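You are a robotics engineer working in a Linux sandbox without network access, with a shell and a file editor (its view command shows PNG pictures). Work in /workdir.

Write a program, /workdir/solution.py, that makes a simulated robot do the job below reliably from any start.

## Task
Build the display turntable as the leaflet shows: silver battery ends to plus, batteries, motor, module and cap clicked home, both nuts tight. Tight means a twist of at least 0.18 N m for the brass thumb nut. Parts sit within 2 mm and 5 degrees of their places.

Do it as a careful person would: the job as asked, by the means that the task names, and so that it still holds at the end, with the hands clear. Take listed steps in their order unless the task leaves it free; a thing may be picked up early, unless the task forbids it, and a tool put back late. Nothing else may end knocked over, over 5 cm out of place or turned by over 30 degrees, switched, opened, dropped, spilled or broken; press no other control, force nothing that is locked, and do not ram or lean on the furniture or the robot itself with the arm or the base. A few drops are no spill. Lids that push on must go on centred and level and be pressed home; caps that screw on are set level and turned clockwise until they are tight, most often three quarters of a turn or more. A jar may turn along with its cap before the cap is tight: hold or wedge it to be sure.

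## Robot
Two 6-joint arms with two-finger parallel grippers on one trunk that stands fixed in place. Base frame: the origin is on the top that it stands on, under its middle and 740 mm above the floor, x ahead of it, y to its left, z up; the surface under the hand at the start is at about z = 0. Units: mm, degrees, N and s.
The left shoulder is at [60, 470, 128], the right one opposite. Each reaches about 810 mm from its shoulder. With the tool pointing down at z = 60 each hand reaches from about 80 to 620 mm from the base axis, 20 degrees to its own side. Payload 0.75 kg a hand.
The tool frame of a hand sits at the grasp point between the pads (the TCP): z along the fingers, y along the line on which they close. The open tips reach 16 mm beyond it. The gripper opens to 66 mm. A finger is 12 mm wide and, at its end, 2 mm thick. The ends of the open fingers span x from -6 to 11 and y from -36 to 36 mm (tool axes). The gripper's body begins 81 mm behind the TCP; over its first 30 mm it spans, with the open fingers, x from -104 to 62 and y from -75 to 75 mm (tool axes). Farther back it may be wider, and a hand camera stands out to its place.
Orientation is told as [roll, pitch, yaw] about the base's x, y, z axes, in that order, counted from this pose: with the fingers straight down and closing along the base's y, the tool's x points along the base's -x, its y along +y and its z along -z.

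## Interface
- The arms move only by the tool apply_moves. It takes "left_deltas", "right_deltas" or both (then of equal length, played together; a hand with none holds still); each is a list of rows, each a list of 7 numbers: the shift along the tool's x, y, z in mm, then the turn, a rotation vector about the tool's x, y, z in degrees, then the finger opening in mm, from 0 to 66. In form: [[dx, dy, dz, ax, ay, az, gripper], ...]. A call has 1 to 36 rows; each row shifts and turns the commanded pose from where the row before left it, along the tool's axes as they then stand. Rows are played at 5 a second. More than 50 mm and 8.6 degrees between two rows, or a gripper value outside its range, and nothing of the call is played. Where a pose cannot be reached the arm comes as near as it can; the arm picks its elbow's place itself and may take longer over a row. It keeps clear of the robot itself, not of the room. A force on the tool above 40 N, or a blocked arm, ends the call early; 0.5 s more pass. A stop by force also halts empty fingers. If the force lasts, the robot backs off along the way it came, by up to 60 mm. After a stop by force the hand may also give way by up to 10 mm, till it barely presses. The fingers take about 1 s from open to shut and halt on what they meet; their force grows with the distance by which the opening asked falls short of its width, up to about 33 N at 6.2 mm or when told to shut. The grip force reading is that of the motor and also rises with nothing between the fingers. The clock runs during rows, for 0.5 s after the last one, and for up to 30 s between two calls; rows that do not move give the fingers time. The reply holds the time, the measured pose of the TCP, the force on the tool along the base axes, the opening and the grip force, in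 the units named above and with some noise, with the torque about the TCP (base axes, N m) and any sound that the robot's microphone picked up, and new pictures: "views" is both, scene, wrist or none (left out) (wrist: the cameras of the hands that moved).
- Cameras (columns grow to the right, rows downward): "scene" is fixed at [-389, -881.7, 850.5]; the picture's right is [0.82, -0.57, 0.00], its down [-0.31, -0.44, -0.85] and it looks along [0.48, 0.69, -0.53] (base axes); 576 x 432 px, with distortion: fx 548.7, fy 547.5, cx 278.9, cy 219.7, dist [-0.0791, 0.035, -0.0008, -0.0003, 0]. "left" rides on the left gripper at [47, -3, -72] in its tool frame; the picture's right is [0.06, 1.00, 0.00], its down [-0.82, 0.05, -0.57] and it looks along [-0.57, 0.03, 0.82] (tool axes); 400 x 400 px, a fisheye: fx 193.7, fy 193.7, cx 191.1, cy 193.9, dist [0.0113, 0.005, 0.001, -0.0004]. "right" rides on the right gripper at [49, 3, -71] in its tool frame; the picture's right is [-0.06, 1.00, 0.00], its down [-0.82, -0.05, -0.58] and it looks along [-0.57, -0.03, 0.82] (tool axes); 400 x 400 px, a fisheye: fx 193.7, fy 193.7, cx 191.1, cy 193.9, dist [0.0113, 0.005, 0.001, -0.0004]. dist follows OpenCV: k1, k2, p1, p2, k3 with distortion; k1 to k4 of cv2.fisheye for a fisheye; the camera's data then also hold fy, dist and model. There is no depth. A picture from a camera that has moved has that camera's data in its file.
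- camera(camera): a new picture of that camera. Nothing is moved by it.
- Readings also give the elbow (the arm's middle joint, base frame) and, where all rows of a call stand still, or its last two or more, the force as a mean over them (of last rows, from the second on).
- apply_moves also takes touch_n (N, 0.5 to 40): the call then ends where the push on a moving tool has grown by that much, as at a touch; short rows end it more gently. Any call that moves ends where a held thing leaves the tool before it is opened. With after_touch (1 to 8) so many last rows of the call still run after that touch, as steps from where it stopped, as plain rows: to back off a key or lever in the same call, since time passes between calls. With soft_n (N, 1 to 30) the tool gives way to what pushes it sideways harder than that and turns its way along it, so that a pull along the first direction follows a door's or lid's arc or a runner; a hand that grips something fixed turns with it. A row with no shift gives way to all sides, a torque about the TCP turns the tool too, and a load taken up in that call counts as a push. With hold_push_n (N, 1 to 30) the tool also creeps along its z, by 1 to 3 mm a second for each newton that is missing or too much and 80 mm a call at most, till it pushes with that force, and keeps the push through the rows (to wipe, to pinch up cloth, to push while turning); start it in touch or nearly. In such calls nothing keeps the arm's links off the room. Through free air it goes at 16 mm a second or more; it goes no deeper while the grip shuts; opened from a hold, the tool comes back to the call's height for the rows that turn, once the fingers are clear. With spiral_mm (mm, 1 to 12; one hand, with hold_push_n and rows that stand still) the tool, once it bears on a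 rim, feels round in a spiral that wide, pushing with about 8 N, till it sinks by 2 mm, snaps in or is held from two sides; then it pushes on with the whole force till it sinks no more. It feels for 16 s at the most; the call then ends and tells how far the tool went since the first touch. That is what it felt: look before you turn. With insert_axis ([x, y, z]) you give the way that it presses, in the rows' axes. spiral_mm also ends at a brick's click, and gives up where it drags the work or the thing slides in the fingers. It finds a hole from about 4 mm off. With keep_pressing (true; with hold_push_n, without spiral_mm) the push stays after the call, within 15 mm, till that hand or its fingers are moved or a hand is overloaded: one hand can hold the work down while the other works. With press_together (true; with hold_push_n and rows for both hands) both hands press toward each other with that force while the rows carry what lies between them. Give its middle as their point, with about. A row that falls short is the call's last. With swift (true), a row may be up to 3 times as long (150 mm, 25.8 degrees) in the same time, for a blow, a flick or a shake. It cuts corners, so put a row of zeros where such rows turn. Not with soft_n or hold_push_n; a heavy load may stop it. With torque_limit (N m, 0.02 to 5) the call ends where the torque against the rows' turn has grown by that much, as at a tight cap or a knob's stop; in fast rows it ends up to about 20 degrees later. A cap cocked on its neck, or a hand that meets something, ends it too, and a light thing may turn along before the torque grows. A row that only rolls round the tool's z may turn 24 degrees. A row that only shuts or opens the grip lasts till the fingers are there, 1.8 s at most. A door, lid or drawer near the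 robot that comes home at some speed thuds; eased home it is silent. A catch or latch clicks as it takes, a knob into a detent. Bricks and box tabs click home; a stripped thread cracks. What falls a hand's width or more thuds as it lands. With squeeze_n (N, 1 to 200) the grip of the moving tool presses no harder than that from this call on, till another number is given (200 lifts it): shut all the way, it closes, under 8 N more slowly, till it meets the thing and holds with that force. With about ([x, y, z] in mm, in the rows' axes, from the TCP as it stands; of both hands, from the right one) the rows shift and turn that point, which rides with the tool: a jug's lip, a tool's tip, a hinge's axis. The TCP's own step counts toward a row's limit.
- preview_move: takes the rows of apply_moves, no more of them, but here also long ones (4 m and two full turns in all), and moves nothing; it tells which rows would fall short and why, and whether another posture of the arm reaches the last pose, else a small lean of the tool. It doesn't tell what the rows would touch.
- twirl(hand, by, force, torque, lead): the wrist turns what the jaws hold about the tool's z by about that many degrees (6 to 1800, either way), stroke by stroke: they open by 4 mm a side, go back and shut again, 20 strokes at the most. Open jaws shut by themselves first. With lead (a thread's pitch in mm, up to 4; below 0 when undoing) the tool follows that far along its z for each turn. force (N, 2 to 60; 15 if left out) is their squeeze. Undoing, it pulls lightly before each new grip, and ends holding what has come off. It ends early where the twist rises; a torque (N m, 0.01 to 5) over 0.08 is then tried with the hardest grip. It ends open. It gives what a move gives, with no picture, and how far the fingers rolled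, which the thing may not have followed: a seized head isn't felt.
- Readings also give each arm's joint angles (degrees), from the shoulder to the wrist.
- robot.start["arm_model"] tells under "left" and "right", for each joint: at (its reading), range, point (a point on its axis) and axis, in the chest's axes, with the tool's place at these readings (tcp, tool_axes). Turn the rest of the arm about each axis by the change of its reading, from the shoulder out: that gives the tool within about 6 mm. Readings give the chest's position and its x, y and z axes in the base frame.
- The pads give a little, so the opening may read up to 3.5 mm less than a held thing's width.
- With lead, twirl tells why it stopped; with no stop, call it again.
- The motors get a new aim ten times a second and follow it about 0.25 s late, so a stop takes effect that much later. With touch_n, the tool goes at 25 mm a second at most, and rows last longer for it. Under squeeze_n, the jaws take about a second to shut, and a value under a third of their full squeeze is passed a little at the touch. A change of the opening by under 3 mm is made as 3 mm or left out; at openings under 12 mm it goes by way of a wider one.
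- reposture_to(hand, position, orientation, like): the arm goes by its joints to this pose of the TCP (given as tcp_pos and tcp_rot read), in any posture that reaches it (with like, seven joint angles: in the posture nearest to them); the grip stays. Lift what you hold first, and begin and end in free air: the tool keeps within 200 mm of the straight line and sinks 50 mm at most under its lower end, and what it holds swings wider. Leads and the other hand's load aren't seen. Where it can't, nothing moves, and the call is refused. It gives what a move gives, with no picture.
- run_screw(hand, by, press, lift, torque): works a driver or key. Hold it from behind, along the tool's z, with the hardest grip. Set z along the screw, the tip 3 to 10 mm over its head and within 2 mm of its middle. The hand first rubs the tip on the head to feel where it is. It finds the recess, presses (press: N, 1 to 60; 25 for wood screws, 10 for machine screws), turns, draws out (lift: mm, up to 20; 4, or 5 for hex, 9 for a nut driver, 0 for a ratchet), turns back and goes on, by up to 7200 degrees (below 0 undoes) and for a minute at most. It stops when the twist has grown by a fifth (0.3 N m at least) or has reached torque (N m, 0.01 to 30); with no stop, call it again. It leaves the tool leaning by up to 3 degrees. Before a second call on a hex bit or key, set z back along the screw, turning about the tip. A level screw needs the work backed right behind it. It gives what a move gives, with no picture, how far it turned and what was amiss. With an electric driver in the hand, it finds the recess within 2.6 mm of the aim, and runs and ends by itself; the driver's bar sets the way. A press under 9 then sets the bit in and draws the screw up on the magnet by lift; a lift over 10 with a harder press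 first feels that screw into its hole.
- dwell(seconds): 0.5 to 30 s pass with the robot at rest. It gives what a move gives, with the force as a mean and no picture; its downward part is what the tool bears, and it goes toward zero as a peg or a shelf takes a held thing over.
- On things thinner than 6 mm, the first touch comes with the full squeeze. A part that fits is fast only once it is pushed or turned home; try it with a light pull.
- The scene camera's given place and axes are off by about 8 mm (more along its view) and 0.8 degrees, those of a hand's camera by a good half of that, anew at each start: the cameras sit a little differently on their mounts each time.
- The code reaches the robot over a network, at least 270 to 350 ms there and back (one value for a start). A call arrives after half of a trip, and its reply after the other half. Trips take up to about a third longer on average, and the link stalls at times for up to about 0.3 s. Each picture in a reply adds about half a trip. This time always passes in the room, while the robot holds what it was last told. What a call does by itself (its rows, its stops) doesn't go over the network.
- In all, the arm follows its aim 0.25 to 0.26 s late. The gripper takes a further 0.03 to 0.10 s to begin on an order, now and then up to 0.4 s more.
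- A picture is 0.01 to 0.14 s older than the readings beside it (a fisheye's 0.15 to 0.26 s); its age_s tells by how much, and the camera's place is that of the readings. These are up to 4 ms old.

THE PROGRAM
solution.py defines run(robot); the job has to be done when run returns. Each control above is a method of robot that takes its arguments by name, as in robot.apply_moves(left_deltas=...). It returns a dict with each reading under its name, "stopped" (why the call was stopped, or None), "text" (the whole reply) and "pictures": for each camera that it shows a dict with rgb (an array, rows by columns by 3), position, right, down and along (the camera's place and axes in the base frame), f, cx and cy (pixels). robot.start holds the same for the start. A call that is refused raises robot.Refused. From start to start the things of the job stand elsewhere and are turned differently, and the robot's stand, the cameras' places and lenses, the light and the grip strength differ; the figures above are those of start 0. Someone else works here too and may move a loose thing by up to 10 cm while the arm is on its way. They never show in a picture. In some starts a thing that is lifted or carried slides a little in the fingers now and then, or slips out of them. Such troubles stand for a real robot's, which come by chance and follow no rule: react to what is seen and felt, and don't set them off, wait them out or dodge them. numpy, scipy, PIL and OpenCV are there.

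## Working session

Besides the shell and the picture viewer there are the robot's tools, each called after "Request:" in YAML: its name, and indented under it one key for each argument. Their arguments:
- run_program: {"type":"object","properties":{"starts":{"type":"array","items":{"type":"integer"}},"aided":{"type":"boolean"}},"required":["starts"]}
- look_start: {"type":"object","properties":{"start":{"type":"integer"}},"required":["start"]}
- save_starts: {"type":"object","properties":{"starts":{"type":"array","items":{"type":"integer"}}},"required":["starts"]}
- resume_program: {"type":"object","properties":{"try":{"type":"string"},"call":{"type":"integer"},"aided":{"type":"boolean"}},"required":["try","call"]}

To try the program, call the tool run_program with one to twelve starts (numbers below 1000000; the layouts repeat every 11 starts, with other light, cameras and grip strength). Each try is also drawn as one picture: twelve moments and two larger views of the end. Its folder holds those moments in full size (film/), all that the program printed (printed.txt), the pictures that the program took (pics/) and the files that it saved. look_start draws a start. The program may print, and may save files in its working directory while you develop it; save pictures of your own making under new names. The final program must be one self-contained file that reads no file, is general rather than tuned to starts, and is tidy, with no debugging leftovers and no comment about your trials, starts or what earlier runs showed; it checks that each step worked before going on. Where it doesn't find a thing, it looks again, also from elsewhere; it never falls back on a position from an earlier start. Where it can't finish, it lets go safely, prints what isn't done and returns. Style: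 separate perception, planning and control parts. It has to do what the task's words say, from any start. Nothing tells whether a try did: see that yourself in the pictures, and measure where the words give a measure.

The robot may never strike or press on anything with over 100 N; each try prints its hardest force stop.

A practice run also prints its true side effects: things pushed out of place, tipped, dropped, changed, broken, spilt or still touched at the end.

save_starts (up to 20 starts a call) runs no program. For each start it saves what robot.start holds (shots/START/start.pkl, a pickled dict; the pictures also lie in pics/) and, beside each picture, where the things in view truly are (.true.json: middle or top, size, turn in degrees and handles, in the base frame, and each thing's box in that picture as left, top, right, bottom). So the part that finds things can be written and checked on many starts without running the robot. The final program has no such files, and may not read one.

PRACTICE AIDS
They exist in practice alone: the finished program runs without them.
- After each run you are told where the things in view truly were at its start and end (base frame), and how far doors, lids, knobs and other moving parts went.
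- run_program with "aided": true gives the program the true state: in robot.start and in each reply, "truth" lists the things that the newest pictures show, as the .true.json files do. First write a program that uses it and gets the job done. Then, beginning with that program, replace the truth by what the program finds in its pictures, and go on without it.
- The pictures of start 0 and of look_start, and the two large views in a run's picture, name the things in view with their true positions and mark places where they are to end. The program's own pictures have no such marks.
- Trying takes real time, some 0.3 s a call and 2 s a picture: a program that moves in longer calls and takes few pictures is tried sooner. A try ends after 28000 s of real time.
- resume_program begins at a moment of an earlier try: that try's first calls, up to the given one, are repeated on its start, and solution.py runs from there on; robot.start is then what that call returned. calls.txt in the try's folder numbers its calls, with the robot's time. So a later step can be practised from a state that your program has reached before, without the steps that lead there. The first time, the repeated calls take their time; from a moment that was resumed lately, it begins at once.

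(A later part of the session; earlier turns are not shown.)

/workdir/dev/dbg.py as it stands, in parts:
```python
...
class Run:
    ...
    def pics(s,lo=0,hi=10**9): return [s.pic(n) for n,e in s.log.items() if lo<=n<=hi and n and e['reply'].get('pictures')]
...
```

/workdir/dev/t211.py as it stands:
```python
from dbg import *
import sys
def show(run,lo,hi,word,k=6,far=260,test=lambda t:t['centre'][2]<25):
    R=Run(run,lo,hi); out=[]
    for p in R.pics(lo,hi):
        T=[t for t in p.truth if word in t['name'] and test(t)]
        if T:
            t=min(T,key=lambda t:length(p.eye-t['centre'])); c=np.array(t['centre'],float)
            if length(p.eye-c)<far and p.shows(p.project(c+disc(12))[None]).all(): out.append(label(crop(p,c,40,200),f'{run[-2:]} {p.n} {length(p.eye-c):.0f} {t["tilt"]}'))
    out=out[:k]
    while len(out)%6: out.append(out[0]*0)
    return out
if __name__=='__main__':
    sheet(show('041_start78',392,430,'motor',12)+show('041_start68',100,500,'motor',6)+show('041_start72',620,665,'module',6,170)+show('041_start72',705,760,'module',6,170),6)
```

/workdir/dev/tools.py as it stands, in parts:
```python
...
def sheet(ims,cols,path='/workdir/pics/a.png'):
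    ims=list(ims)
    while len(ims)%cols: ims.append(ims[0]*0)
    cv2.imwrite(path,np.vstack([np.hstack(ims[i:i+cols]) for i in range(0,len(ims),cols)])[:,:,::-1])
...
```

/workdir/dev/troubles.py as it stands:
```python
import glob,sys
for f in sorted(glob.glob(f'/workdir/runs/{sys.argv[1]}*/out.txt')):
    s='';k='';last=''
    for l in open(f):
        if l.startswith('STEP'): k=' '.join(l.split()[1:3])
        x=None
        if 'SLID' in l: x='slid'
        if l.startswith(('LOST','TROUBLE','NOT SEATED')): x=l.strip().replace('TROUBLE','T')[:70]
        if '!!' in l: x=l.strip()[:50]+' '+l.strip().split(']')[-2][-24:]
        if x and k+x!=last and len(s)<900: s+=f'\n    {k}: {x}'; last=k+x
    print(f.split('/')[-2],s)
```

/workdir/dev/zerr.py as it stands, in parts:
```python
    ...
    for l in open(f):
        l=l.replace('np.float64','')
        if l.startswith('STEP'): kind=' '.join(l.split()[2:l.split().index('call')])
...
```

Request:
run_program:
  starts: [79,80,81,82,83,84,85,86,87,88,89,90]
  aided: true

```text
start 79: the program ran to its end; ended at 1861 s after 981 calls; force stops 0; side effects: none; picture: runs/043_start79/film.png
truly, at the start (base frame, mm): white gear middle [272.0, -208.0, 17.0], turned -14.0 degrees; yellow gear middle [217.0, -131.0, 17.0], turned 87.0 degrees; blue gear middle [443.0, -332.0, 17.0], turned 150.0 degrees; red drive gear middle [358.0, -348.0, 39.0], turned -90.0 degrees; clear top plate middle [423.0, 285.0, 18.0], turned -90.0 degrees; steel ball middle [302.0, 315.0, 17.0], turned -150.0 degrees; steel ball middle [247.0, 137.0, 17.0], turned 128.0 degrees; steel ball middle [66.0, 220.0, 7.0], turned -81.0 degrees; black platter middle [418.0, -215.0, 19.0], turned -90.0 degrees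; green battery middle [248.0, 458.0, 7.0], turned -1.0 degrees; green battery middle [255.0, 355.0, 17.0], turned -90.0 degrees; brass thumb nut middle [206.0, 75.0, 11.0], turned -21.0 degrees; brass thumb nut middle [205.0, -209.0, 11.0], turned 115.0 degrees; round motor middle [286.0, 229.0, 22.0], turned -134.0 degrees; speed module middle [383.0, 417.0, 16.0], turned 77.0 degrees; silver centre cap middle [501.0, -401.0, 11.0], turned 76.0 degrees
truly, at the end (base frame, mm): white gear middle [334.0, -31.0, 47.0], turned -1.0 degrees; yellow gear middle [361.0, -45.0, 52.0], turned 85.0 degrees; red drive gear middle [363.0, 9.0, 84.0], turned -47.0 degrees; clear top plate middle [362.0, 9.0, 76.0], turned -90.0 degrees; steel ball middle [336.0, -35.0, 80.0], turned 170.0 degrees; steel ball middle [336.0, 55.0, 80.0], turned -141.0 degrees; steel ball middle [414.0, 9.0, 80.0], turned -31.0 degrees; black platter middle [363.0, 10.0, 95.0], turned -47.0 degrees; brass thumb nut middle [420.0, -69.0, 79.0], turned 52.0 degrees; brass thumb nut middle [305.0, 88.0, 79.0], turned -23.0 degrees; round motor middle [326.0, -1.0, 32.0], turned -119.0 degrees; silver centre cap middle [363.0, 9.0, 111.0], turned -146.0 degrees; yellow paint bottle middle [381.0, -694.0, 41.0], turned -90.0 degrees; needle oil bottle middle [325.0, -694.0, 31.0], turned -90.0 degrees; small colour cup middle [439.0, -694.0, 24.0], turned -90.0 degrees; green paint bottle middle [381.0, -752.0, 41.0], turned -90.0 degrees
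Trying again: the blue gear has moved.

start 80: the program ran to its end; ended at 2238 s after 1564 calls; force stops 0; side effects: none; picture: runs/043_start80/film.png
truly, at the start (base frame, mm): white gear middle [213.0, -395.0, 17.0], turned -90.0 degrees; yellow gear middle [207.0, -180.0, 17.0], turned 25.0 degrees; blue gear middle [235.0, -311.0, 17.0], turned -5.0 degrees; red drive gear middle [476.0, -430.0, 36.0], turned 32.0 degrees; clear top plate middle [433.0, 306.0, 18.0], turned -171.0 degrees; steel ball middle [433.0, 192.0, 17.0], turned 55.0 degrees; steel ball middle [203.0, 112.0, 17.0], turned -179.0 degrees; black platter middle [368.0, -265.0, 19.0], turned -90.0 degrees; green battery middle [229.0, 351.0, 17.0], turned -179.0 degrees; green battery middle [191.0, 273.0, 19.0], turned 26.0 degrees; brass thumb nut middle [308.0, 148.0, 17.0], turned 23.0 degrees; brass thumb nut middle [273.0, 104.0, 17.0], turned -88.0 degrees; round motor middle [222.0, 172.0, 22.0], turned 51.0 degrees; speed module middle [174.0, 72.0, 19.0], turned -123.0 degrees; silver centre cap middle [332.0, -388.0, 17.0], turned 36.0 degrees; turntable chassis middle [313.0, -40.0, 47.0], turned -90.0 degrees
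truly, at the end (base frame, mm): white gear middle [284.0, -80.0, 47.0], turned -59.0 degrees; yellow gear middle [311.0, -95.0, 52.0], turned 11.0 degrees; red drive gear middle [313.0, -40.0, 84.0], turned 88.0 degrees; clear top plate middle [313.0, -41.0, 76.0], turned -91.0 degrees; steel ball middle [287.0, -86.0, 80.0], turned 39.0 degrees; steel ball middle [366.0, -42.0, 80.0], turned 75.0 degrees; steel ball middle [289.0, 5.0, 80.0], turned -174.0 degrees; black platter middle [313.0, -40.0, 95.0], turned -92.0 degrees; brass thumb nut middle [255.0, 38.0, 79.0], turned -33.0 degrees; brass thumb nut middle [370.0, -119.0, 79.0], turned -7.0 degrees; silver centre cap middle [313.0, -40.0, 111.0], turned 80.0 degrees; yellow paint bottle middle [331.0, -744.0, 41.0], turned -90.0 degrees; small colour cup middle [389.0, -744.0, 24.0], turned -90.0 degrees; needle oil bottle middle [275.0, -744.0, 31.0], turned -90.0 degrees; green paint bottle middle [331.0, -802.0, 41.0], turned -90.0 degrees; turntable chassis middle [313.0, -40.0, 47.0], turned -91.0 degrees
Trying again: the blue gear is not where it was seen.
Trying again: the nut has not stayed in its seat.
Trying again: the nut has moved.

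start 81: the program ran to its end; ended at 1903 s after 974 calls; force stops 0; side effects: none; picture: runs/043_start81/film.png
truly, at the start (base frame, mm): white gear middle [349.0, -186.0, 17.0], turned -80.0 degrees; yellow gear middle [168.0, -155.0, 17.0], turned -155.0 degrees; blue gear middle [226.0, -228.0, 17.0], turned -72.0 degrees; red drive gear middle [317.0, -301.0, 39.0], turned 100.0 degrees; clear top plate middle [373.0, 335.0, 18.0], turned -90.0 degrees; steel ball middle [267.0, 452.0, 17.0], turned -16.0 degrees; steel ball middle [163.0, 95.0, 17.0], turned 37.0 degrees; steel ball middle [239.0, 294.0, 17.0], turned -116.0 degrees; black platter middle [451.0, -330.0, 19.0], turned 169.0 degrees; green battery middle [164.0, 203.0, 17.0], turned 9.0 degrees; green battery middle [134.0, 153.0, 7.0], turned -92.0 degrees; brass thumb nut middle [242.0, 185.0, 17.0], turned -114.0 degrees; brass thumb nut middle [187.0, -8.0, 17.0], turned -134.0 degrees; round motor middle [188.0, 346.0, 22.0], turned 131.0 degrees; speed module middle [212.0, 467.0, 16.0], turned 78.0 degrees; silver centre cap middle [451.0, -197.0, 17.0], turned -35.0 degrees
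truly, at the end (base frame, mm): yellow gear middle [312.0, 6.0, 52.0], turned -169.0 degrees; red drive gear middle [313.0, 61.0, 84.0], turned 127.0 degrees; clear top plate middle [314.0, 61.0, 76.0], turned -90.0 degrees; steel ball middle [288.0, 105.0, 80.0], turned -45.0 degrees; steel ball middle [289.0, 16.0, 80.0], turned -85.0 degrees; steel ball middle [366.0, 60.0, 80.0], turned -115.0 degrees; black platter middle [313.0, 60.0, 95.0], turned -143.0 degrees; brass thumb nut middle [371.0, -17.0, 79.0], turned -136.0 degrees; brass thumb nut middle [255.0, 138.0, 79.0], turned -127.0 degrees; silver centre cap middle [313.0, 61.0, 111.0], turned -4.0 degrees; yellow paint bottle middle [331.0, -644.0, 41.0], turned -90.0 degrees; small colour cup middle [389.0, -644.0, 24.0], turned -90.0 degrees; needle oil bottle middle [275.0, -644.0, 31.0], turned -90.0 degrees; green paint bottle middle [331.0, -702.0, 41.0], turned -90.0 degrees; cleaner bottle middle [331.0, -760.0, 44.0], turned -90.0 degrees; airbrush middle [268.0, -770.0, 17.0], turned -90.0 degrees
Trying again: the ball is not where it was seen.

start 82: the program ran to its end; ended at 1919 s after 1059 calls; force stops 0; side effects: none; picture: runs/043_start82/film.png
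truly, at the start (base frame, mm): white gear middle [243.0, -73.0, 17.0], turned -168.0 degrees; yellow gear middle [208.0, -146.0, 15.0], turned -131.0 degrees; blue gear middle [337.0, -271.0, 17.0], turned -20.0 degrees; red drive gear middle [351.0, -141.0, 39.0], turned -39.0 degrees; clear top plate middle [460.0, 339.0, 18.0], turned 178.0 degrees; steel ball middle [260.0, 63.0, 17.0], turned -13.0 degrees; steel ball middle [314.0, 145.0, 17.0], turned 155.0 degrees; steel ball middle [346.0, 161.0, 17.0], turned 14.0 degrees; black platter middle [505.0, -367.0, 19.0], turned 18.0 degrees; green battery middle [280.0, 284.0, 17.0], turned -148.0 degrees; green battery middle [214.0, 396.0, 17.0], turned -137.0 degrees; brass thumb nut middle [237.0, 263.0, 17.0], turned -41.0 degrees; brass thumb nut middle [214.0, 159.0, 17.0], turned 102.0 degrees; round motor middle [250.0, 100.0, 22.0], turned -91.0 degrees; speed module middle [278.0, 423.0, 9.0], turned -3.0 degrees; silver centre cap middle [265.0, -400.0, 11.0], turned -20.0 degrees
truly, at the end (base frame, mm): white gear middle [334.0, -30.0, 47.0], turned -169.0 degrees; yellow gear middle [361.0, -44.0, 52.0], turned 121.0 degrees; red drive gear middle [363.0, 10.0, 84.0], turned -23.0 degrees; clear top plate middle [363.0, 9.0, 76.0], turned -90.0 degrees; steel ball middle [337.0, -36.0, 80.0], turned -63.0 degrees; steel ball middle [337.0, 55.0, 80.0], turned 172.0 degrees; steel ball middle [415.0, 9.0, 80.0], turned 14.0 degrees; black platter middle [363.0, 10.0, 95.0], turned 67.0 degrees; brass thumb nut middle [420.0, -68.0, 79.0], turned -141.0 degrees; brass thumb nut middle [305.0, 88.0, 79.0], turned 66.0 degrees; silver centre cap middle [363.0, 10.0, 111.0], turned 127.0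 degrees; yellow paint bottle middle [381.0, -694.0, 41.0], turned -90.0 degrees; needle oil bottle middle [325.0, -694.0, 31.0], turned -90.0 degrees; small colour cup middle [439.0, -694.0, 24.0], turned -90.0 degrees; green paint bottle middle [381.0, -752.0, 41.0], turned -90.0 degrees; cleaner bottle middle [381.0, -810.0, 44.0], turned -90.0 degrees

start 83: the program ran to its end; ended at 2055 s after 1435 calls; force stops 0; side effects: none; picture: runs/043_start83/film.png
truly, at the start (base frame, mm): white gear middle [205.0, -433.0, 17.0], turned 127.0 degrees; yellow gear middle [234.0, -191.0, 17.0], turned 45.0 degrees; blue gear middle [213.0, -310.0, 17.0], turned -90.0 degrees; red drive gear middle [342.0, -391.0, 39.0], turned -25.0 degrees; clear top plate middle [373.0, 235.0, 18.0], turned -90.0 degrees; steel ball middle [278.0, 359.0, 17.0], turned -75.0 degrees; steel ball middle [168.0, 334.0, 17.0], turned 150.0 degrees; steel ball middle [152.0, -33.0, 7.0], turned 77.0 degrees; black platter middle [368.0, -265.0, 19.0], turned -90.0 degrees; green battery middle [209.0, 267.0, 17.0], turned 175.0 degrees; green battery middle [225.0, 334.0, 17.0], turned 92.0 degrees; brass thumb nut middle [305.0, 97.0, 17.0], turned -41.0 degrees; brass thumb nut middle [200.0, -119.0, 17.0], turned 120.0 degrees; round motor middle [185.0, 88.0, 22.0], turned 16.0 degrees; speed module middle [179.0, 174.0, 19.0], turned 167.0 degrees; silver centre cap middle [457.0, -413.0, 17.0], turned 50.0 degrees
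truly, at the end (base frame, mm): white gear middle [284.0, -80.0, 47.0], turned 173.0 degrees; yellow gear middle [312.0, -94.0, 52.0], turned 45.0 degrees; red drive gear middle [313.0, -39.0, 84.0], turned 20.0 degrees; clear top plate middle [314.0, -39.0, 76.0], turned -90.0 degrees; steel ball middle [287.0, 6.0, 80.0], turned -89.0 degrees; steel ball middle [289.0, -84.0, 80.0], turned -16.0 degrees; steel ball middle [365.0, -40.0, 80.0], turned 140.0 degrees; black platter middle [313.0, -40.0, 95.0], turned -70.0 degrees; brass thumb nut middle [255.0, 38.0, 79.0], turned -52.0 degrees; brass thumb nut middle [371.0, -118.0, 79.0], turned 128.0 degrees; silver centre cap middle [313.0, -39.0, 111.0], turned 36.0 degrees; yellow paint bottle middle [331.0, -744.0, 41.0], turned -90.0 degrees; needle oil bottle middle [275.0, -744.0, 31.0], turned -90.0 degrees; small colour cup middle [389.0, -744.0, 24.0], turned -90.0 degrees; green paint bottle middle [331.0, -802.0, 41.0], turned -90.0 degrees
Trying again: the cap has moved.
Trying again: the cap is not where it was seen.

start 84: the program ran to its end; ended at 2218 s after 1055 calls; force stops 0; side effects: none; picture: runs/043_start84/film.png
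truly, at the start (base frame, mm): white gear middle [270.0, -298.0, 15.0], turned -121.0 degrees; yellow gear middle [224.0, -137.0, 17.0], turned -127.0 degrees; blue gear middle [257.0, -219.0, 17.0], turned -113.0 degrees; red drive gear middle [401.0, -243.0, 39.0], turned 79.0 degrees; clear top plate middle [493.0, 419.0, 18.0], turned -173.0 degrees; steel ball middle [252.0, 285.0, 17.0], turned 171.0 degrees; steel ball middle [220.0, 277.0, 17.0], turned 20.0 degrees; steel ball middle [240.0, 30.0, 17.0], turned 88.0 degrees; black platter middle [418.0, -115.0, 19.0], turned -90.0 degrees; green battery middle [304.0, 552.0, 7.0], turned -148.0 degrees; green battery middle [309.0, 425.0, 17.0], turned -6.0 degrees; brass thumb nut middle [220.0, 323.0, 17.0], turned -65.0 degrees; brass thumb nut middle [278.0, -47.0, 17.0], turned -43.0 degrees; round motor middle [219.0, 453.0, 22.0], turned 105.0 degrees; speed module middle [361.0, 249.0, 19.0], turned -105.0 degrees; silver centre cap middle [496.0, -242.0, 17.0], turned -69.0 degrees
truly, at the end (base frame, mm): white gear middle [334.0, 70.0, 47.0], turned 15.0 degrees; yellow gear middle [362.0, 56.0, 52.0], turned -128.0 degrees; clear top plate middle [363.0, 111.0, 76.0], turned -90.0 degrees; black platter middle [362.0, 111.0, 95.0], turned -25.0 degrees; brass thumb nut middle [305.0, 189.0, 79.0], turned -89.0 degrees; brass thumb nut middle [421.0, 33.0, 79.0], turned -52.0 degrees; round motor middle [326.0, 101.0, 32.0], turned 74.0 degrees; silver centre cap middle [363.0, 111.0, 111.0], turned 6.0 degrees; yellow paint bottle middle [381.0, -594.0, 41.0], turned -90.0 degrees; needle oil bottle middle [325.0, -594.0, 31.0], turned -90.0 degrees; small colour cup middle [439.0,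 -594.0, 24.0], turned -90.0 degrees; green paint bottle middle [381.0, -652.0, 41.0], turned -90.0 degrees; cleaner bottle middle [381.0, -710.0, 44.0], turned -90.0 degrees; airbrush middle [317.0, -720.0, 17.0], turned -90.0 degrees; airbrush project board middle [461.0, -710.0, 5.0], turned -90.0 degrees; red paint bottle middle [381.0, -768.0, 41.0], turned -90.0 degrees

start 85: the program ran to its end; ended at 2336 s after 1323 calls; force stops 0; side effects: none; picture: runs/043_start85/film.png
truly, at the start (base frame, mm): white gear middle [286.0, -273.0, 17.0], turned 76.0 degrees; yellow gear middle [202.0, -33.0, 14.0], turned 154.0 degrees; blue gear middle [508.0, -254.0, 17.0], turned -112.0 degrees; red drive gear middle [382.0, -266.0, 39.0], turned 158.0 degrees; clear top plate middle [496.0, 440.0, 18.0], turned 3.0 degrees; steel ball middle [235.0, 426.0, 17.0], turned 172.0 degrees; steel ball middle [113.0, 144.0, 7.0], turned -82.0 degrees; steel ball middle [206.0, 240.0, 7.0], turned 117.0 degrees; black platter middle [347.0, -72.0, 19.0], turned 88.0 degrees; green battery middle [325.0, 249.0, 17.0], turned 3.0 degrees; green battery middle [251.0, 567.0, 7.0], turned 168.0 degrees; brass thumb nut middle [217.0, 186.0, 17.0], turned 124.0 degrees; brass thumb nut middle [285.0, 370.0, 17.0], turned -91.0 degrees; round motor middle [258.0, 259.0, 22.0], turned 104.0 degrees; speed module middle [228.0, 315.0, 19.0], turned -50.0 degrees; silver centre cap middle [271.0, -208.0, 17.0], turned -104.0 degrees
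truly, at the end (base frame, mm): yellow gear middle [361.0, 56.0, 52.0], turned 50.0 degrees; clear top plate middle [363.0, 110.0, 76.0], turned -90.0 degrees; black platter middle [363.0, 110.0, 95.0], turned 55.0 degrees; brass thumb nut middle [305.0, 188.0, 79.0], turned 114.0 degrees; brass thumb nut middle [421.0, 32.0, 79.0], turned -148.0 degrees; round motor middle [326.0, 100.0, 33.0], turned 117.0 degrees; silver centre cap middle [363.0, 110.0, 111.0], turned -60.0 degrees; yellow paint bottle middle [381.0, -594.0, 41.0], turned -90.0 degrees; needle oil bottle middle [325.0, -594.0, 31.0], turned -90.0 degrees; small colour cup middle [439.0, -594.0, 24.0], turned -90.0 degrees; green paint bottle middle [381.0, -652.0, 41.0], turned -90.0 degrees; cleaner bottle middle [381.0, -710.0, 44.0], turned -90.0 degrees; airbrush middle [317.0, -720.0, 17.0], turned -90.0 degrees; airbrush project board middle [461.0, -710.0, 5.0], turned -90.0 degrees; red paint bottle middle [381.0, -768.0, 41.0], turned -90.0 degrees; turntable chassis middle [363.0, 110.0, 47.0], turned -90.0 degrees
Trying again: the battery has moved.
Trying again: the battery is not where it was seen.

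start 86: the program ran to its end; ended at 2543 s after 1405 calls; force stops 0; side effects: none; picture: runs/043_start86/film.png
truly, at the start (base frame, mm): white gear middle [284.0, -236.0, 17.0], turned 71.0 degrees; yellow gear middle [240.0, 6.0, 17.0], turned 96.0 degrees; blue gear middle [226.0, -135.0, 17.0], turned 89.0 degrees; red drive gear middle [356.0, -302.0, 37.0], turned 174.0 degrees; clear top plate middle [423.0, 385.0, 18.0], turned -90.0 degrees; steel ball middle [335.0, 241.0, 17.0], turned 148.0 degrees; steel ball middle [204.0, 87.0, 7.0], turned -14.0 degrees; steel ball middle [301.0, 235.0, 17.0], turned 162.0 degrees; black platter middle [418.0, -115.0, 19.0], turned -90.0 degrees; green battery middle [325.0, 470.0, 17.0], turned -81.0 degrees; green battery middle [223.0, 292.0, 17.0], turned 152.0 degrees; brass thumb nut middle [311.0, -20.0, 17.0], turned 33.0 degrees; brass thumb nut middle [205.0, 202.0, 12.0], turned 66.0 degrees; round motor middle [233.0, 354.0, 22.0], turned 126.0 degrees; speed module middle [207.0, 438.0, 16.0], turned -44.0 degrees; silver centre cap middle [434.0, -278.0, 17.0], turned -104.0 degrees
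truly, at the end (base frame, mm): clear top plate middle [363.0, 110.0, 76.0], turned -91.0 degrees; black platter middle [363.0, 111.0, 95.0], turned -68.0 degrees; brass thumb nut middle [305.0, 188.0, 79.0], turned 56.0 degrees; brass thumb nut middle [420.0, 32.0, 79.0], turned 100.0 degrees; silver centre cap middle [363.0, 110.0, 111.0], turned -28.0 degrees; yellow paint bottle middle [381.0, -594.0, 41.0], turned -90.0 degrees; needle oil bottle middle [325.0, -594.0, 31.0], turned -90.0 degrees; small colour cup middle [439.0, -594.0, 24.0], turned -90.0 degrees; green paint bottle middle [381.0, -652.0, 41.0], turned -90.0 degrees; cleaner bottle middle [381.0, -710.0, 44.0], turned -90.0 degrees; airbrush middle [318.0, -720.0, 17.0], turned -90.0 degrees; airbrush project board middle [461.0, -710.0, 5.0], turned -90.0 degrees; red paint bottle middle [381.0, -768.0, 41.0], turned -90.0 degrees; turntable chassis middle [363.0, 110.0, 47.0], turned -90.0 degrees; turntable project board middle [363.0, 110.0, 7.0], turned -90.0 degrees; airbrush caddy middle [552.0, -710.0, 21.0], turned -90.0 degrees
Trying again: the top plate does not go into its place.

start 87: the program ran to its end; ended at 1855 s after 518 calls; force stops 0; side effects: none; picture: runs/043_start87/film.png
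truly, at the start (base frame, mm): white gear middle [266.0, -382.0, 17.0], turned -93.0 degrees; yellow gear middle [181.0, -132.0, 17.0], turned -110.0 degrees; blue gear middle [171.0, -275.0, 17.0], turned -70.0 degrees; red drive gear middle [358.0, -399.0, 39.0], turned -70.0 degrees; clear top plate middle [360.0, 353.0, 18.0], turned 95.0 degrees; steel ball middle [438.0, 225.0, 17.0], turned -39.0 degrees; steel ball middle [270.0, 102.0, 17.0], turned 60.0 degrees; steel ball middle [232.0, 105.0, 17.0], turned 136.0 degrees; black platter middle [388.0, -279.0, 19.0], turned -179.0 degrees; green battery middle [211.0, 161.0, 17.0], turned 38.0 degrees; green battery middle [375.0, 206.0, 17.0], turned -89.0 degrees; brass thumb nut middle [165.0, 32.0, 17.0], turned -81.0 degrees; brass thumb nut middle [245.0, -262.0, 17.0], turned -60.0 degrees; round motor middle [309.0, 154.0, 22.0], turned 24.0 degrees; speed module middle [154.0, 198.0, 15.0], turned 169.0 degrees; silver centre cap middle [434.0, -413.0, 17.0], turned 171.0 degrees
truly, at the end (base frame, mm): white gear middle [266.0, -382.0, 17.0], turned -93.0 degrees; yellow gear middle [181.0, -132.0, 17.0], turned -110.0 degrees; blue gear middle [171.0, -275.0, 17.0], turned -70.0 degrees; red drive gear middle [358.0, -399.0, 39.0], turned -70.0 degrees; clear top plate middle [360.0, 353.0, 18.0], turned 95.0 degrees; steel ball middle [438.0, 225.0, 17.0], turned -39.0 degrees; steel ball middle [270.0, 102.0, 17.0], turned 60.0 degrees; steel ball middle [232.0, 105.0, 17.0], turned 136.0 degrees; black platter middle [388.0, -279.0, 19.0], turned -179.0 degrees; green battery middle [293.0, 21.0, 31.0], turned -90.0 degrees; green battery middle [331.0, 21.0, 32.0], turned -90.0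 degrees; brass thumb nut middle [165.0, 32.0, 17.0], turned -81.0 degrees; brass thumb nut middle [245.0, -262.0, 17.0], turned -60.0 degrees; round motor middle [339.0, 177.0, 23.0], turned -99.0 degrees; speed module middle [367.0, -19.0, 29.0], turned -90.0 degrees; silver centre cap middle [434.0, -413.0, 17.0], turned 171.0 degrees
Trying again: the left arm stopped: stopped in row 7 (left hand): the held thing left the tool; the commanded pose is now the measured one.
Trying again: the motor is not where it was seen.
Trying again: the motor is not where it was seen.
Trying again: the motor is not where it was seen.
Trying again: the motor is not where it was seen.
Trying again: the motor is not where it was seen.
Trying again: the motor is not where it was seen.
Trying again: the motor is not where it was seen.
Trying again: the motor is not where it was seen.
Trying again: the motor is not where it was seen.
>CAP_S or TR[0]>CAP_T: raise RuntimeError('DEV CAP')
                                             ^^^^^^^^^^^^^^^^^^^^^^^^^^^^^
RuntimeError: DEV CAP

start 88: the program ran to its end; ended at 2755 s after 1301 calls; force stops 0; side effects: none; picture: runs/043_start88/film.png
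truly, at the start (base frame, mm): white gear middle [213.0, -245.0, 17.0], turned -90.0 degrees; yellow gear middle [210.0, -42.0, 17.0], turned 170.0 degrees; blue gear middle [283.0, -176.0, 17.0], turned 153.0 degrees; red drive gear middle [288.0, -263.0, 39.0], turned -123.0 degrees; clear top plate middle [373.0, 385.0, 18.0], turned -90.0 degrees; steel ball middle [249.0, 297.0, 17.0], turned 125.0 degrees; steel ball middle [262.0, 229.0, 17.0], turned -174.0 degrees; steel ball middle [180.0, 25.0, 17.0], turned -162.0 degrees; black platter middle [468.0, -258.0, 18.0], turned -87.0 degrees; green battery middle [209.0, 522.0, 7.0], turned -12.0 degrees; green battery middle [189.0, 285.0, 17.0], turned -2.0 degrees; brass thumb nut middle [241.0, 411.0, 17.0], turned -171.0 degrees; brass thumb nut middle [183.0, 188.0, 17.0], turned -92.0 degrees; round motor middle [224.0, 340.0, 22.0], turned 77.0 degrees; speed module middle [158.0, 120.0, 17.0], turned -134.0 degrees; silver centre cap middle [476.0, -141.0, 11.0], turned 87.0 degrees
truly, at the end (base frame, mm): white gear middle [285.0, 70.0, 47.0], turned -90.0 degrees; yellow gear middle [312.0, 56.0, 52.0], turned -175.0 degrees; clear top plate middle [313.0, 110.0, 76.0], turned -91.0 degrees; black platter middle [313.0, 109.0, 95.0], turned 14.0 degrees; brass thumb nut middle [255.0, 188.0, 79.0], turned 106.0 degrees; brass thumb nut middle [371.0, 32.0, 79.0], turned -110.0 degrees; silver centre cap middle [313.0, 110.0, 111.0], turned -74.0 degrees; yellow paint bottle middle [331.0, -594.0, 41.0], turned -90.0 degrees; needle oil bottle middle [275.0, -594.0, 31.0], turned -90.0 degrees; small colour cup middle [389.0, -594.0, 24.0], turned -90.0 degrees; green paint bottle middle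 [331.0, -652.0, 41.0], turned -90.0 degrees; cleaner bottle middle [331.0, -710.0, 44.0], turned -90.0 degrees; airbrush middle [267.0, -720.0, 17.0], turned -90.0 degrees; airbrush project board middle [411.0, -710.0, 5.0], turned -90.0 degrees; red paint bottle middle [331.0, -768.0, 41.0], turned -90.0 degrees; airbrush caddy middle [502.0, -710.0, 21.0], turned -90.0 degrees
truly, parts that move: blue mailer right front ear turns from 90 (shut) to 0 (open) degrees: -0 at the start, -0 to -0 on the way, -0 at the end
Trying again: the left arm stopped: stopped in row 7 (left hand): the held thing left the tool; the commanded pose is now the measured one.
Trying again: the cap is not where it was seen.
Trying again: the left arm finds no clear way to [110. 150.  48.].
Trying again: the right arm finds no clear way to [252. -43.  58.].

start 89: the program ran to its end; ended at 2467 s after 1187 calls; force stops 0; side effects: none; picture: runs/043_start89/film.png
truly, at the start (base frame, mm): white gear middle [517.0, -288.0, 16.0], turned 86.0 degrees; yellow gear middle [225.0, -63.0, 17.0], turned 19.0 degrees; blue gear middle [228.0, -137.0, 17.0], turned -9.0 degrees; red drive gear middle [382.0, -257.0, 39.0], turned -45.0 degrees; clear top plate middle [423.0, 385.0, 18.0], turned -90.0 degrees; steel ball middle [202.0, 93.0, 7.0], turned 99.0 degrees; steel ball middle [246.0, 240.0, 17.0], turned -90.0 degrees; steel ball middle [238.0, 303.0, 17.0], turned 110.0 degrees; black platter middle [418.0, -115.0, 19.0], turned -90.0 degrees; green battery middle [308.0, 249.0, 17.0], turned 150.0 degrees; green battery middle [203.0, 197.0, 7.0], turned -88.0 degrees; brass thumb nut middle [257.0, 140.0, 17.0], turned -126.0 degrees; brass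 thumb nut middle [288.0, -100.0, 17.0], turned 127.0 degrees; round motor middle [247.0, 410.0, 22.0], turned -13.0 degrees; speed module middle [241.0, 18.0, 19.0], turned 39.0 degrees; silver centre cap middle [319.0, -154.0, 17.0], turned 151.0 degrees
truly, at the end (base frame, mm): clear top plate middle [363.0, 110.0, 76.0], turned -90.0 degrees; black platter middle [363.0, 111.0, 95.0], turned 32.0 degrees; brass thumb nut middle [305.0, 188.0, 79.0], turned 164.0 degrees; brass thumb nut middle [421.0, 32.0, 79.0], turned 133.0 degrees; silver centre cap middle [363.0, 111.0, 111.0], turned -149.0 degrees; yellow paint bottle middle [381.0, -594.0, 41.0], turned -90.0 degrees; needle oil bottle middle [325.0, -594.0, 31.0], turned -90.0 degrees; small colour cup middle [439.0, -594.0, 24.0], turned -90.0 degrees; green paint bottle middle [381.0, -652.0, 41.0], turned -90.0 degrees; cleaner bottle middle [381.0, -710.0, 44.0], turned -90.0 degrees; airbrush middle [317.0, -720.0, 17.0], turned -90.0 degrees; airbrush project board middle [461.0, -710.0, 5.0], turned -90.0 degrees; red paint bottle middle [381.0, -768.0, 41.0], turned -90.0 degrees; turntable chassis middle [363.0, 110.0, 47.0], turned -90.0 degrees; turntable project board middle [363.0, 110.0, 7.0], turned -90.0 degrees; airbrush caddy middle [552.0, -710.0, 21.0], turned -90.0 degrees
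Trying again: the motor is not where it was seen.
Trying again: the white gear does not go into its place.

start 90: the program ran to its end; ended at 2032 s after 1103 calls; force stops 0; side effects: none; picture: runs/043_start90/film.png
truly, at the start (base frame, mm): white gear middle [272.0, -208.0, 17.0], turned -14.0 degrees; yellow gear middle [217.0, -131.0, 17.0], turned 87.0 degrees; blue gear middle [443.0, -332.0, 17.0], turned 150.0 degrees; red drive gear middle [358.0, -348.0, 39.0], turned -90.0 degrees; clear top plate middle [423.0, 285.0, 18.0], turned -90.0 degrees; steel ball middle [302.0, 315.0, 17.0], turned -150.0 degrees; steel ball middle [247.0, 137.0, 17.0], turned 128.0 degrees; black platter middle [418.0, -215.0, 19.0], turned -90.0 degrees; green battery middle [248.0, 458.0, 7.0], turned -1.0 degrees; green battery middle [255.0, 355.0, 17.0], turned -90.0 degrees; brass thumb nut middle [206.0, 75.0, 11.0], turned -21.0 degrees; brass thumb nut middle [205.0, -209.0, 11.0], turned 115.0 degrees; round motor middle [286.0, 229.0, 22.0], turned -134.0 degrees; speed module middle [383.0, 417.0, 16.0], turned 77.0 degrees; silver centre cap middle [501.0, -401.0, 11.0], turned 76.0 degrees; turntable chassis middle [363.0, 10.0, 47.0], turned -90.0 degrees
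truly, at the end (base frame, mm): white gear middle [334.0, -30.0, 47.0], turned -1.0 degrees; yellow gear middle [361.0, -45.0, 52.0], turned 55.0 degrees; red drive gear middle [362.0, 10.0, 84.0], turned -47.0 degrees; clear top plate middle [361.0, 10.0, 76.0], turned -90.0 degrees; steel ball middle [336.0, -35.0, 80.0], turned 178.0 degrees; steel ball middle [336.0, 56.0, 80.0], turned -165.0 degrees; steel ball middle [414.0, 10.0, 80.0], turned -14.0 degrees; black platter middle [362.0, 10.0, 95.0], turned -47.0 degrees; brass thumb nut middle [305.0, 88.0, 79.0], turned -38.0 degrees; brass thumb nut middle [420.0, -69.0, 79.0], turned -28.0 degrees; silver centre cap middle [362.0, 10.0, 111.0], turned -153.0 degrees; yellow paint bottle middle [381.0, -694.0, 41.0], turned -90.0 degrees; needle oil bottle middle [325.0, -694.0, 31.0], turned -90.0 degrees; small colour cup middle [439.0, -694.0, 24.0], turned -90.0 degrees; green paint bottle middle [381.0, -752.0, 41.0], turned -90.0 degrees; cleaner bottle middle [381.0, -810.0, 44.0], turned -90.0 degrees
```

```bash
cd /workdir; awk '/STEP 3/,/END/' runs/043_start87/out.txt | grep -v "glide" | sed 's/np.float64//g' | cut -c1-230 | head -36; cd dev; cat > t221.py <<'E'
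from t211 import *
R=Run('043_start87',330,420); print({(tuple(t['centre']),t['tilt']) for p in R.pics(330,420) for t in p.truth or [] if 'motor' in t['name']})
sheet(show('043_start87',330,420,'motor',18,260,lambda t:t['tilt']>20),6)
E
python3 t221.py
```

```text
STEP 3 motor call 159 sim 416.70 wall 322.35 cpu 47.85
  inspect left [('motor', [306.0, 153.1, 8.7], 0, (0.59)), ('ball', [228.7, 106.3, 10.2], 0, (0.58)), ('ball', [266.9, 100.4, 11.3], 0, (0.54))]
PLAN motor left 1.09 (6.0, 25) None
  track [-0.48 -0.43  0.05  0.06  0.52 -0.  ] 0.54 0.54 126
  track [-0.08  0.73  0.03  0.57  0.19 -0.  ] 0.44 0.44 116
  miss [ 0.02  0.92 -0.95] [ 0.35 -0.72  2.83]
  closed 24.60 [-0.43  0.48  3.75]
  !! 176 ['stopped in row 7 (left hand): the held thing left the tool; the commanded pose is now the measured one'] [304.59  96.42 128.64] 0.00
TROUBLE the left arm stopped: stopped in row 7 (left hand): the held thing left the tool; the commanded pose is now the measured one
LOST motor [304.59  96.42 128.64] [ -6.36 137.64   0.29]
  strays [([325.0, 96.0, 21.0], 92, (0.13)), ([323.0, 100.0, 39.0], 103, (0.13)), ([283.0, 99.0, 29.0], 112, (0.13))]
SURVEY 17 [('platter', [384.0, -281.0, 11.0], (0.81)), ('red gear', [353.0, -400.0, 10.0], (0.75)), ('blue gear', [167.0, -275.0, 10.0], (0.7)), ('top plate', [358.0, 352.0, 10.0], (0.68)), ('white gear', [261.0, -383.0, 10.0], (0
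  strays [([319.0, -75.0, 29.0], 77, (0.27)), ([319.0, -75.0, 27.0], 77, (0.26)), ([320.0, -77.0, 26.0], 72, (0.26))]
  inspect right []
  strays [([289.0, -85.0, 32.0], 83, (0.13)), ([301.0, -92.0, 42.0], 171, (0.12)), ([307.0, -89.0, 62.0], 169, (0.11))]
TROUBLE the motor is not where it was seen
SURVEY 20 [('platter', [384.0, -281.0, 11.0], (0.76)), ('red gear', [353.0, -401.0, 10.0], (0.73)), ('blue gear', [167.0, -275.0, 10.0], (0.7)), ('top plate', [357.0, 352.0, 10.0], (0.65)), ('white gear', [261.0, -384.0, 10.0], (0
  strays []
SURVEY 21 [('platter', [384.0, -281.0, 11.0], (0.8)), ('red gear', [353.0, -400.0, 10.0], (0.69)), ('blue gear', [167.0, -275.0, 10.0], (0.69)), ('top plate', [356.0, 351.0, 11.0], (0.71)), ('white gear', [261.0, -382.0, 10.0], (0
  strays [([324.0, -82.0, 43.0], 93, (0.27)), ([324.0, -81.0, 33.0], 82, (0.27)), ([324.0, -81.0, 33.0], 82, (0.27))]
  inspect right []
  strays [([287.0, -75.0, 40.0], 127, (0.16)), ([327.0, -87.0, 50.0], 104, (0.13)), ([327.0, -92.0, 58.0], 123, (0.13))]
TROUBLE the motor is not where it was seen
SURVEY 16 [('platter', [384.0, -280.0, 10.0], (0.8)), ('red gear', [354.0, -401.0, 11.0], (0.67)), ('blue gear', [167.0, -275.0, 9.0], (0.73)), ('top plate', [358.0, 352.0, 9.0], (0.66)), ('white gear', [261.0, -383.0, 10.0], (0.6
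  strays [([303.0, -117.0, 36.0], 140, (0.34)), ([301.0, -115.0, 38.0], 139, (0.3)), ([294.0, -111.0, 26.0], 76, (0.26))]
  inspect right []
  strays [([299.0, -95.0, 31.0], 164, (0.09)), ([306.0, -79.0, 25.0], 115, (0.09)), ([299.0, -95.0, 30.0], 169, (0.08))]
TROUBLE the motor is not where it was seen
SURVEY 17 [('platter', [384.0, -281.0, 11.0], (0.81)), ('red gear', [353.0, -400.0, 11.0], (0.75)), ('blue gear', [165.0, -280.0, -0.0], (0.68)), ('top plate', [357.0, 351.0, 10.0], (0.63)), ('white gear', [261.0, -382.0, 10.0], (
  strays [([330.0, -87.0, 18.0], 70, (0.32)), ([315.0, -74.0, 50.0], 93, (0.26)), ([321.0, -82.0, 23.0], 48, (0.25))]
  inspect right []
  strays [([297.0, -85.0, 30.0], 146, (0.14)), ([297.0, -80.0, 12.0], 44, (0.11)), ([299.0, -79.0, 10.0], 40, (0.11))]
TROUBLE the motor is not where it was seen
SURVEY 20 [('platter', [384.0, -281.0, 10.0], (0.79)), ('red gear', [353.0, -401.0, 10.0], (0.73)), ('blue gear', [167.0, -275.0, 10.0], (0.69)), ('top plate', [358.0, 352.0, 10.0], (0.63)), ('white gear', [262.0, -384.0, 10.0], (
  strays []
SURVEY 21 [('platter', [384.0, -280.0, 10.0], (0.81)), ('red gear', [353.0, -400.0, 10.0], (0.68)), ('blue gear', [167.0, -275.0, 9.0], (0.69)), ('top plate', [358.0, 352.0, 8.0], (0.66)), ('white gear', [261.0, -383.0, 11.0], (0.
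{((339.0, 177.0, 23.0), 131)}
```

View /workdir/pics/a.png

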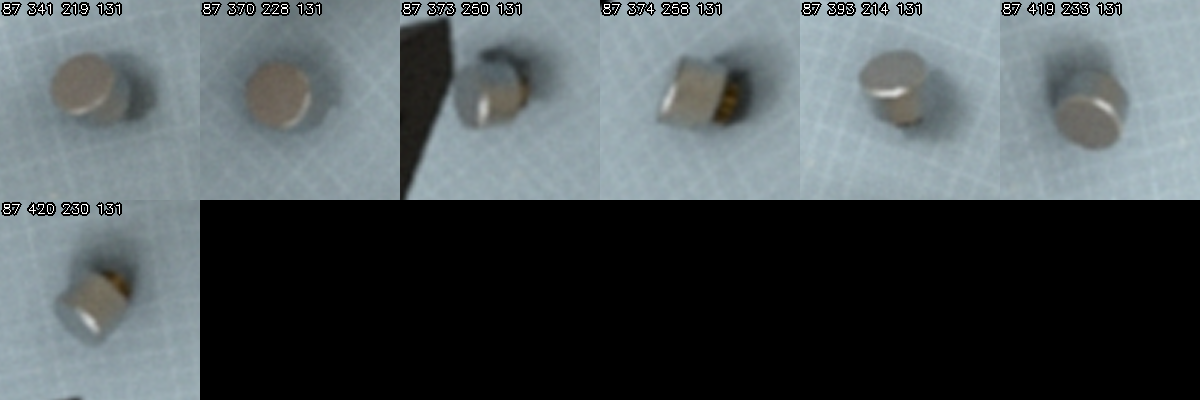

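```bash
cd /workdir; python3 dev/troubles.py 043 | grep -v "the torqu" | cut -c1-150 | head -60; awk '/STEP 15/,/END/' runs/043_start88/out.txt | grep -v "glide" | sed 's/np.float64//g' | cut -c1-200 | head -60
```

```text
043_start79 
    6 blue: T the blue gear has moved
043_start80 
    6 blue: T the blue gear is not where it was seen
    10 nut: NOT SEATED?
    10 nut: T the nut has not stayed in its seat
    10 nut: T the nut has moved
043_start81 
    11 ball: T the ball is not where it was seen
043_start82 
043_start83 
    15 cap: T the cap has moved
    15 cap: T the cap is not where it was seen
043_start84 
043_start85 
    1 battery: T the battery has moved
    1 battery: T the battery is not where it was seen
    3 motor: slid
    8 top: slid
043_start86 
    8 top: slid
    8 top: T the top plate does not go into its place
043_start87 
    3 motor: !! 176 ['stopped in row 7 (left hand): the held th  [304.59  96.42 128.64
    3 motor: T the left arm stopped: stopped in row 7 (left hand): the held thing l
    3 motor: LOST motor [304.59  96.42 128.64] [ -6.36 137.64   0.29]
    3 motor: T the motor is not where it was seen
043_start88 
    1 battery: !! 245 ['stopped in row 7 (left hand): the held th  [113.92 163.61  48.95
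    1 battery: T the left arm stopped: stopped in row 7 (left hand): the held thing l
    1 battery: LOST battery [113.92 163.61  48.95] [-194.41   53.99   -0.02]
    15 cap: T the cap is not where it was seen
    15 cap: T the left arm finds no clear way to [110. 150.  48.]
    15 cap: T the right arm finds no clear way to [252. -43.  58.]
    15 cap: slid
043_start89 
    3 motor: T the motor is not where it was seen
    4 white: T the white gear does not go into its place
043_start90 
    2 module: slid
STEP 15 cap call 1058 sim 2082.10 wall 1237.11 cpu 93.73
SURVEY 19 [('cap', [466.0, -142.0, 6.0], (0.37))]
  inspect right [('cap', [466.7, -140.4, 4.8], 33, (0.37))]
  strays [([476.0, -142.0, 10.0], 82, (0.49)), ([463.0, -142.0, 12.0], 98, (0.49)), ([476.0, -142.0, 10.0], 82, (0.49))]
  hole 6.67 [20.83 23.93 27.  ]
PLAN cap right 31.46 (105.0, 22) (array([218.92, -39.71,  22.35]), 98.36739746631648)
  track [ 1.44 -0.64 -0.41 -0.09  0.27 -0.  ] 0.40 0.32 81
  track [ 0.16  0.34 -0.01 -0.11 -0.53  0.  ] 0.37 0.30 81
  miss [-0.51  0.09 -0.69] [-1.19 -1.1   2.16]
  closed 20.70 [1.24 1.16 4.21]
  inhand [ 0.97  0.13 -0.1  -0.07 -5.87  0.06] 0.50 0.56
    pic 1103 held [-7.36 -0.01  9.29] tilt 98.27 w 20.70 [([231.0, -44.0, 46.0], 95)] 
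  inspect right []
  strays [([232.0, -43.0, 22.0], 105, (0.35)), ([232.0, -43.0, 22.0], 105, (0.34)), ([219.0, -46.0, 19.0], 76, (0.34))]
  strays [([218.0, -45.0, 20.0], 83, (0.33)), ([219.0, -46.0, 17.0], 80, (0.32)), ([232.0, -44.0, 19.0], 101, (0.32))]
TROUBLE the cap is not where it was seen
SURVEY 20 [('cap', [227.0, -45.0, 10.0], (0.45))]
  inspect left []
  strays [([230.0, -44.0, 22.0], 90, (0.45)), ([217.0, -47.0, 22.0], 90, (0.44)), ([216.0, -42.0, 21.0], 89, (0.44))]
  hole 58.33 [59.73 62.9  67.67]
PLAN cap left 10.14 (69.0, 22) (array([112.04, 150.  ,   4.6 ]), 25.999999999999996)
  track [ 1.7  -0.01  0.03 -0.05  0.02  0.  ] 0.48 0.39 81
  track [-0.8   0.54 -0.06 -0.36 -0.42  0.  ] 0.63 0.50 80
  miss [-0.75 -1.08 -1.75] [-0.14  1.55  2.28]
  closed 20.70 [-0.57  6.02  2.11]
  tight travel 15.00 [214.88 -45.23  57.7 ] [110.09 149.55  47.59] 456.00 16.82 15.82
TROUBLE the left arm finds no clear way to [110. 150.  48.]
  inhand [-0.24 -0.03  0.06  0.07  2.63  0.07] 0.73 0.75
    pic 1172 held [-10.37  -0.1   13.6 ] tilt 90.04 w 20.70 [([225.0, -45.0, 51.0], 89)] 
  inspect right []
  strays [([220.0, -46.0, 19.0], 78, (0.37)), ([233.0, -45.0, 22.0], 102, (0.37)), ([220.0, -46.0, 19.0], 78, (0.37))]
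  hole 40.67 [40.67 43.33 46.17]
PLAN cap right 14.33 (73.0, 22) (array([256.04, -45.  ,  14.6 ]), 25.999999999999996)
  track [ 1.59  0.55  0.08 -0.   -0.33  0.  ] 0.39 0.31 81
  track [ 0.39 -0.45  0.17 -0.37 -0.08  0.  ] 0.44 0.35 80
  miss [-0.26  1.13 -0.03] [ 0.06 -2.51  2.2 ]
  closed 20.70 [ 0.2  -1.96  1.4 ]
  tight travel 15.00 [216.04 -47.6   56.47] [252.07 -43.31  58.45] 1088.93 8.83 7.83
TROUBLE the right arm finds no clear way to [252. -43.  58.]
  inhand [ 0.34 -0.    0.5   0.07 -6.91 -0.03] 0.48 0.68
  inhand [ 0.32 -0.03  0.53  0.04 -6.84 -0.03] 0.48 0.69
  SLID [ 0.32 -0.03  0.53  0.04 -6.84 -0.03]
    pic 1203 held [-9.7   0.1  15.31] tilt 94.45 w 20.70 [([231.0, -45.0, 61.0], 90)] 
  inspect right [('cap', [207.3, -50.9, 9.4], 0, (0.66))]
  hole 30.00 [ 58.6  68.8 114. ]
PLAN cap right 43.23 (144.0, 22) (array([218.97, -39.77,  22.73]), 102.0)
  track [ 0.11  0.41 -0.1   0.19  0.09  0.  ] 0.42 0.33 81
  track [-0.21  1.04 -0.17  0.24  0.09  0.  ] 0.45 0.36 80
  miss [ 0.27 -0.97 -0.34] [0.17 0.76 3.14]
  closed 20.70 [-0.73 -2.05  3.11]
  inhand [-0.11  0.46 -0.8   2.34  0.62  0.01] 0.37 0.41
    pic 1223 held [-1.71  0.07  8.04] tilt 102.94 w 20.70 [([228.0, -44.0, 48.0], 102)] 
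  inspect right []
  strays [([232.0, -51.0, 19.0], 88, (0.38)), ([234.0, -46.0, 23.0], 87, (0.31)), ([221.0, -42.0, 23.0], 92, (0.3))]
  hole 51.33 [52.77 55.   58.67]
PLAN cap right 8.82 (59.0, 22) (array([256.04, -45.  ,  14.6 ]), 25.999999999999996)
  track [-0.93  0.66 -0.01  0.25 -0.79  0.  ] 0.46 0.37 81
  track [ 0.64  0.25  0.12 -0.2   0.36 -0.  ] 0.48 0.39 79
  miss [-0.02  0.58  0.36] [-1.83 -6.95  0.85]
  closed 20.70 [-1.15 -6.2   1.15]
```

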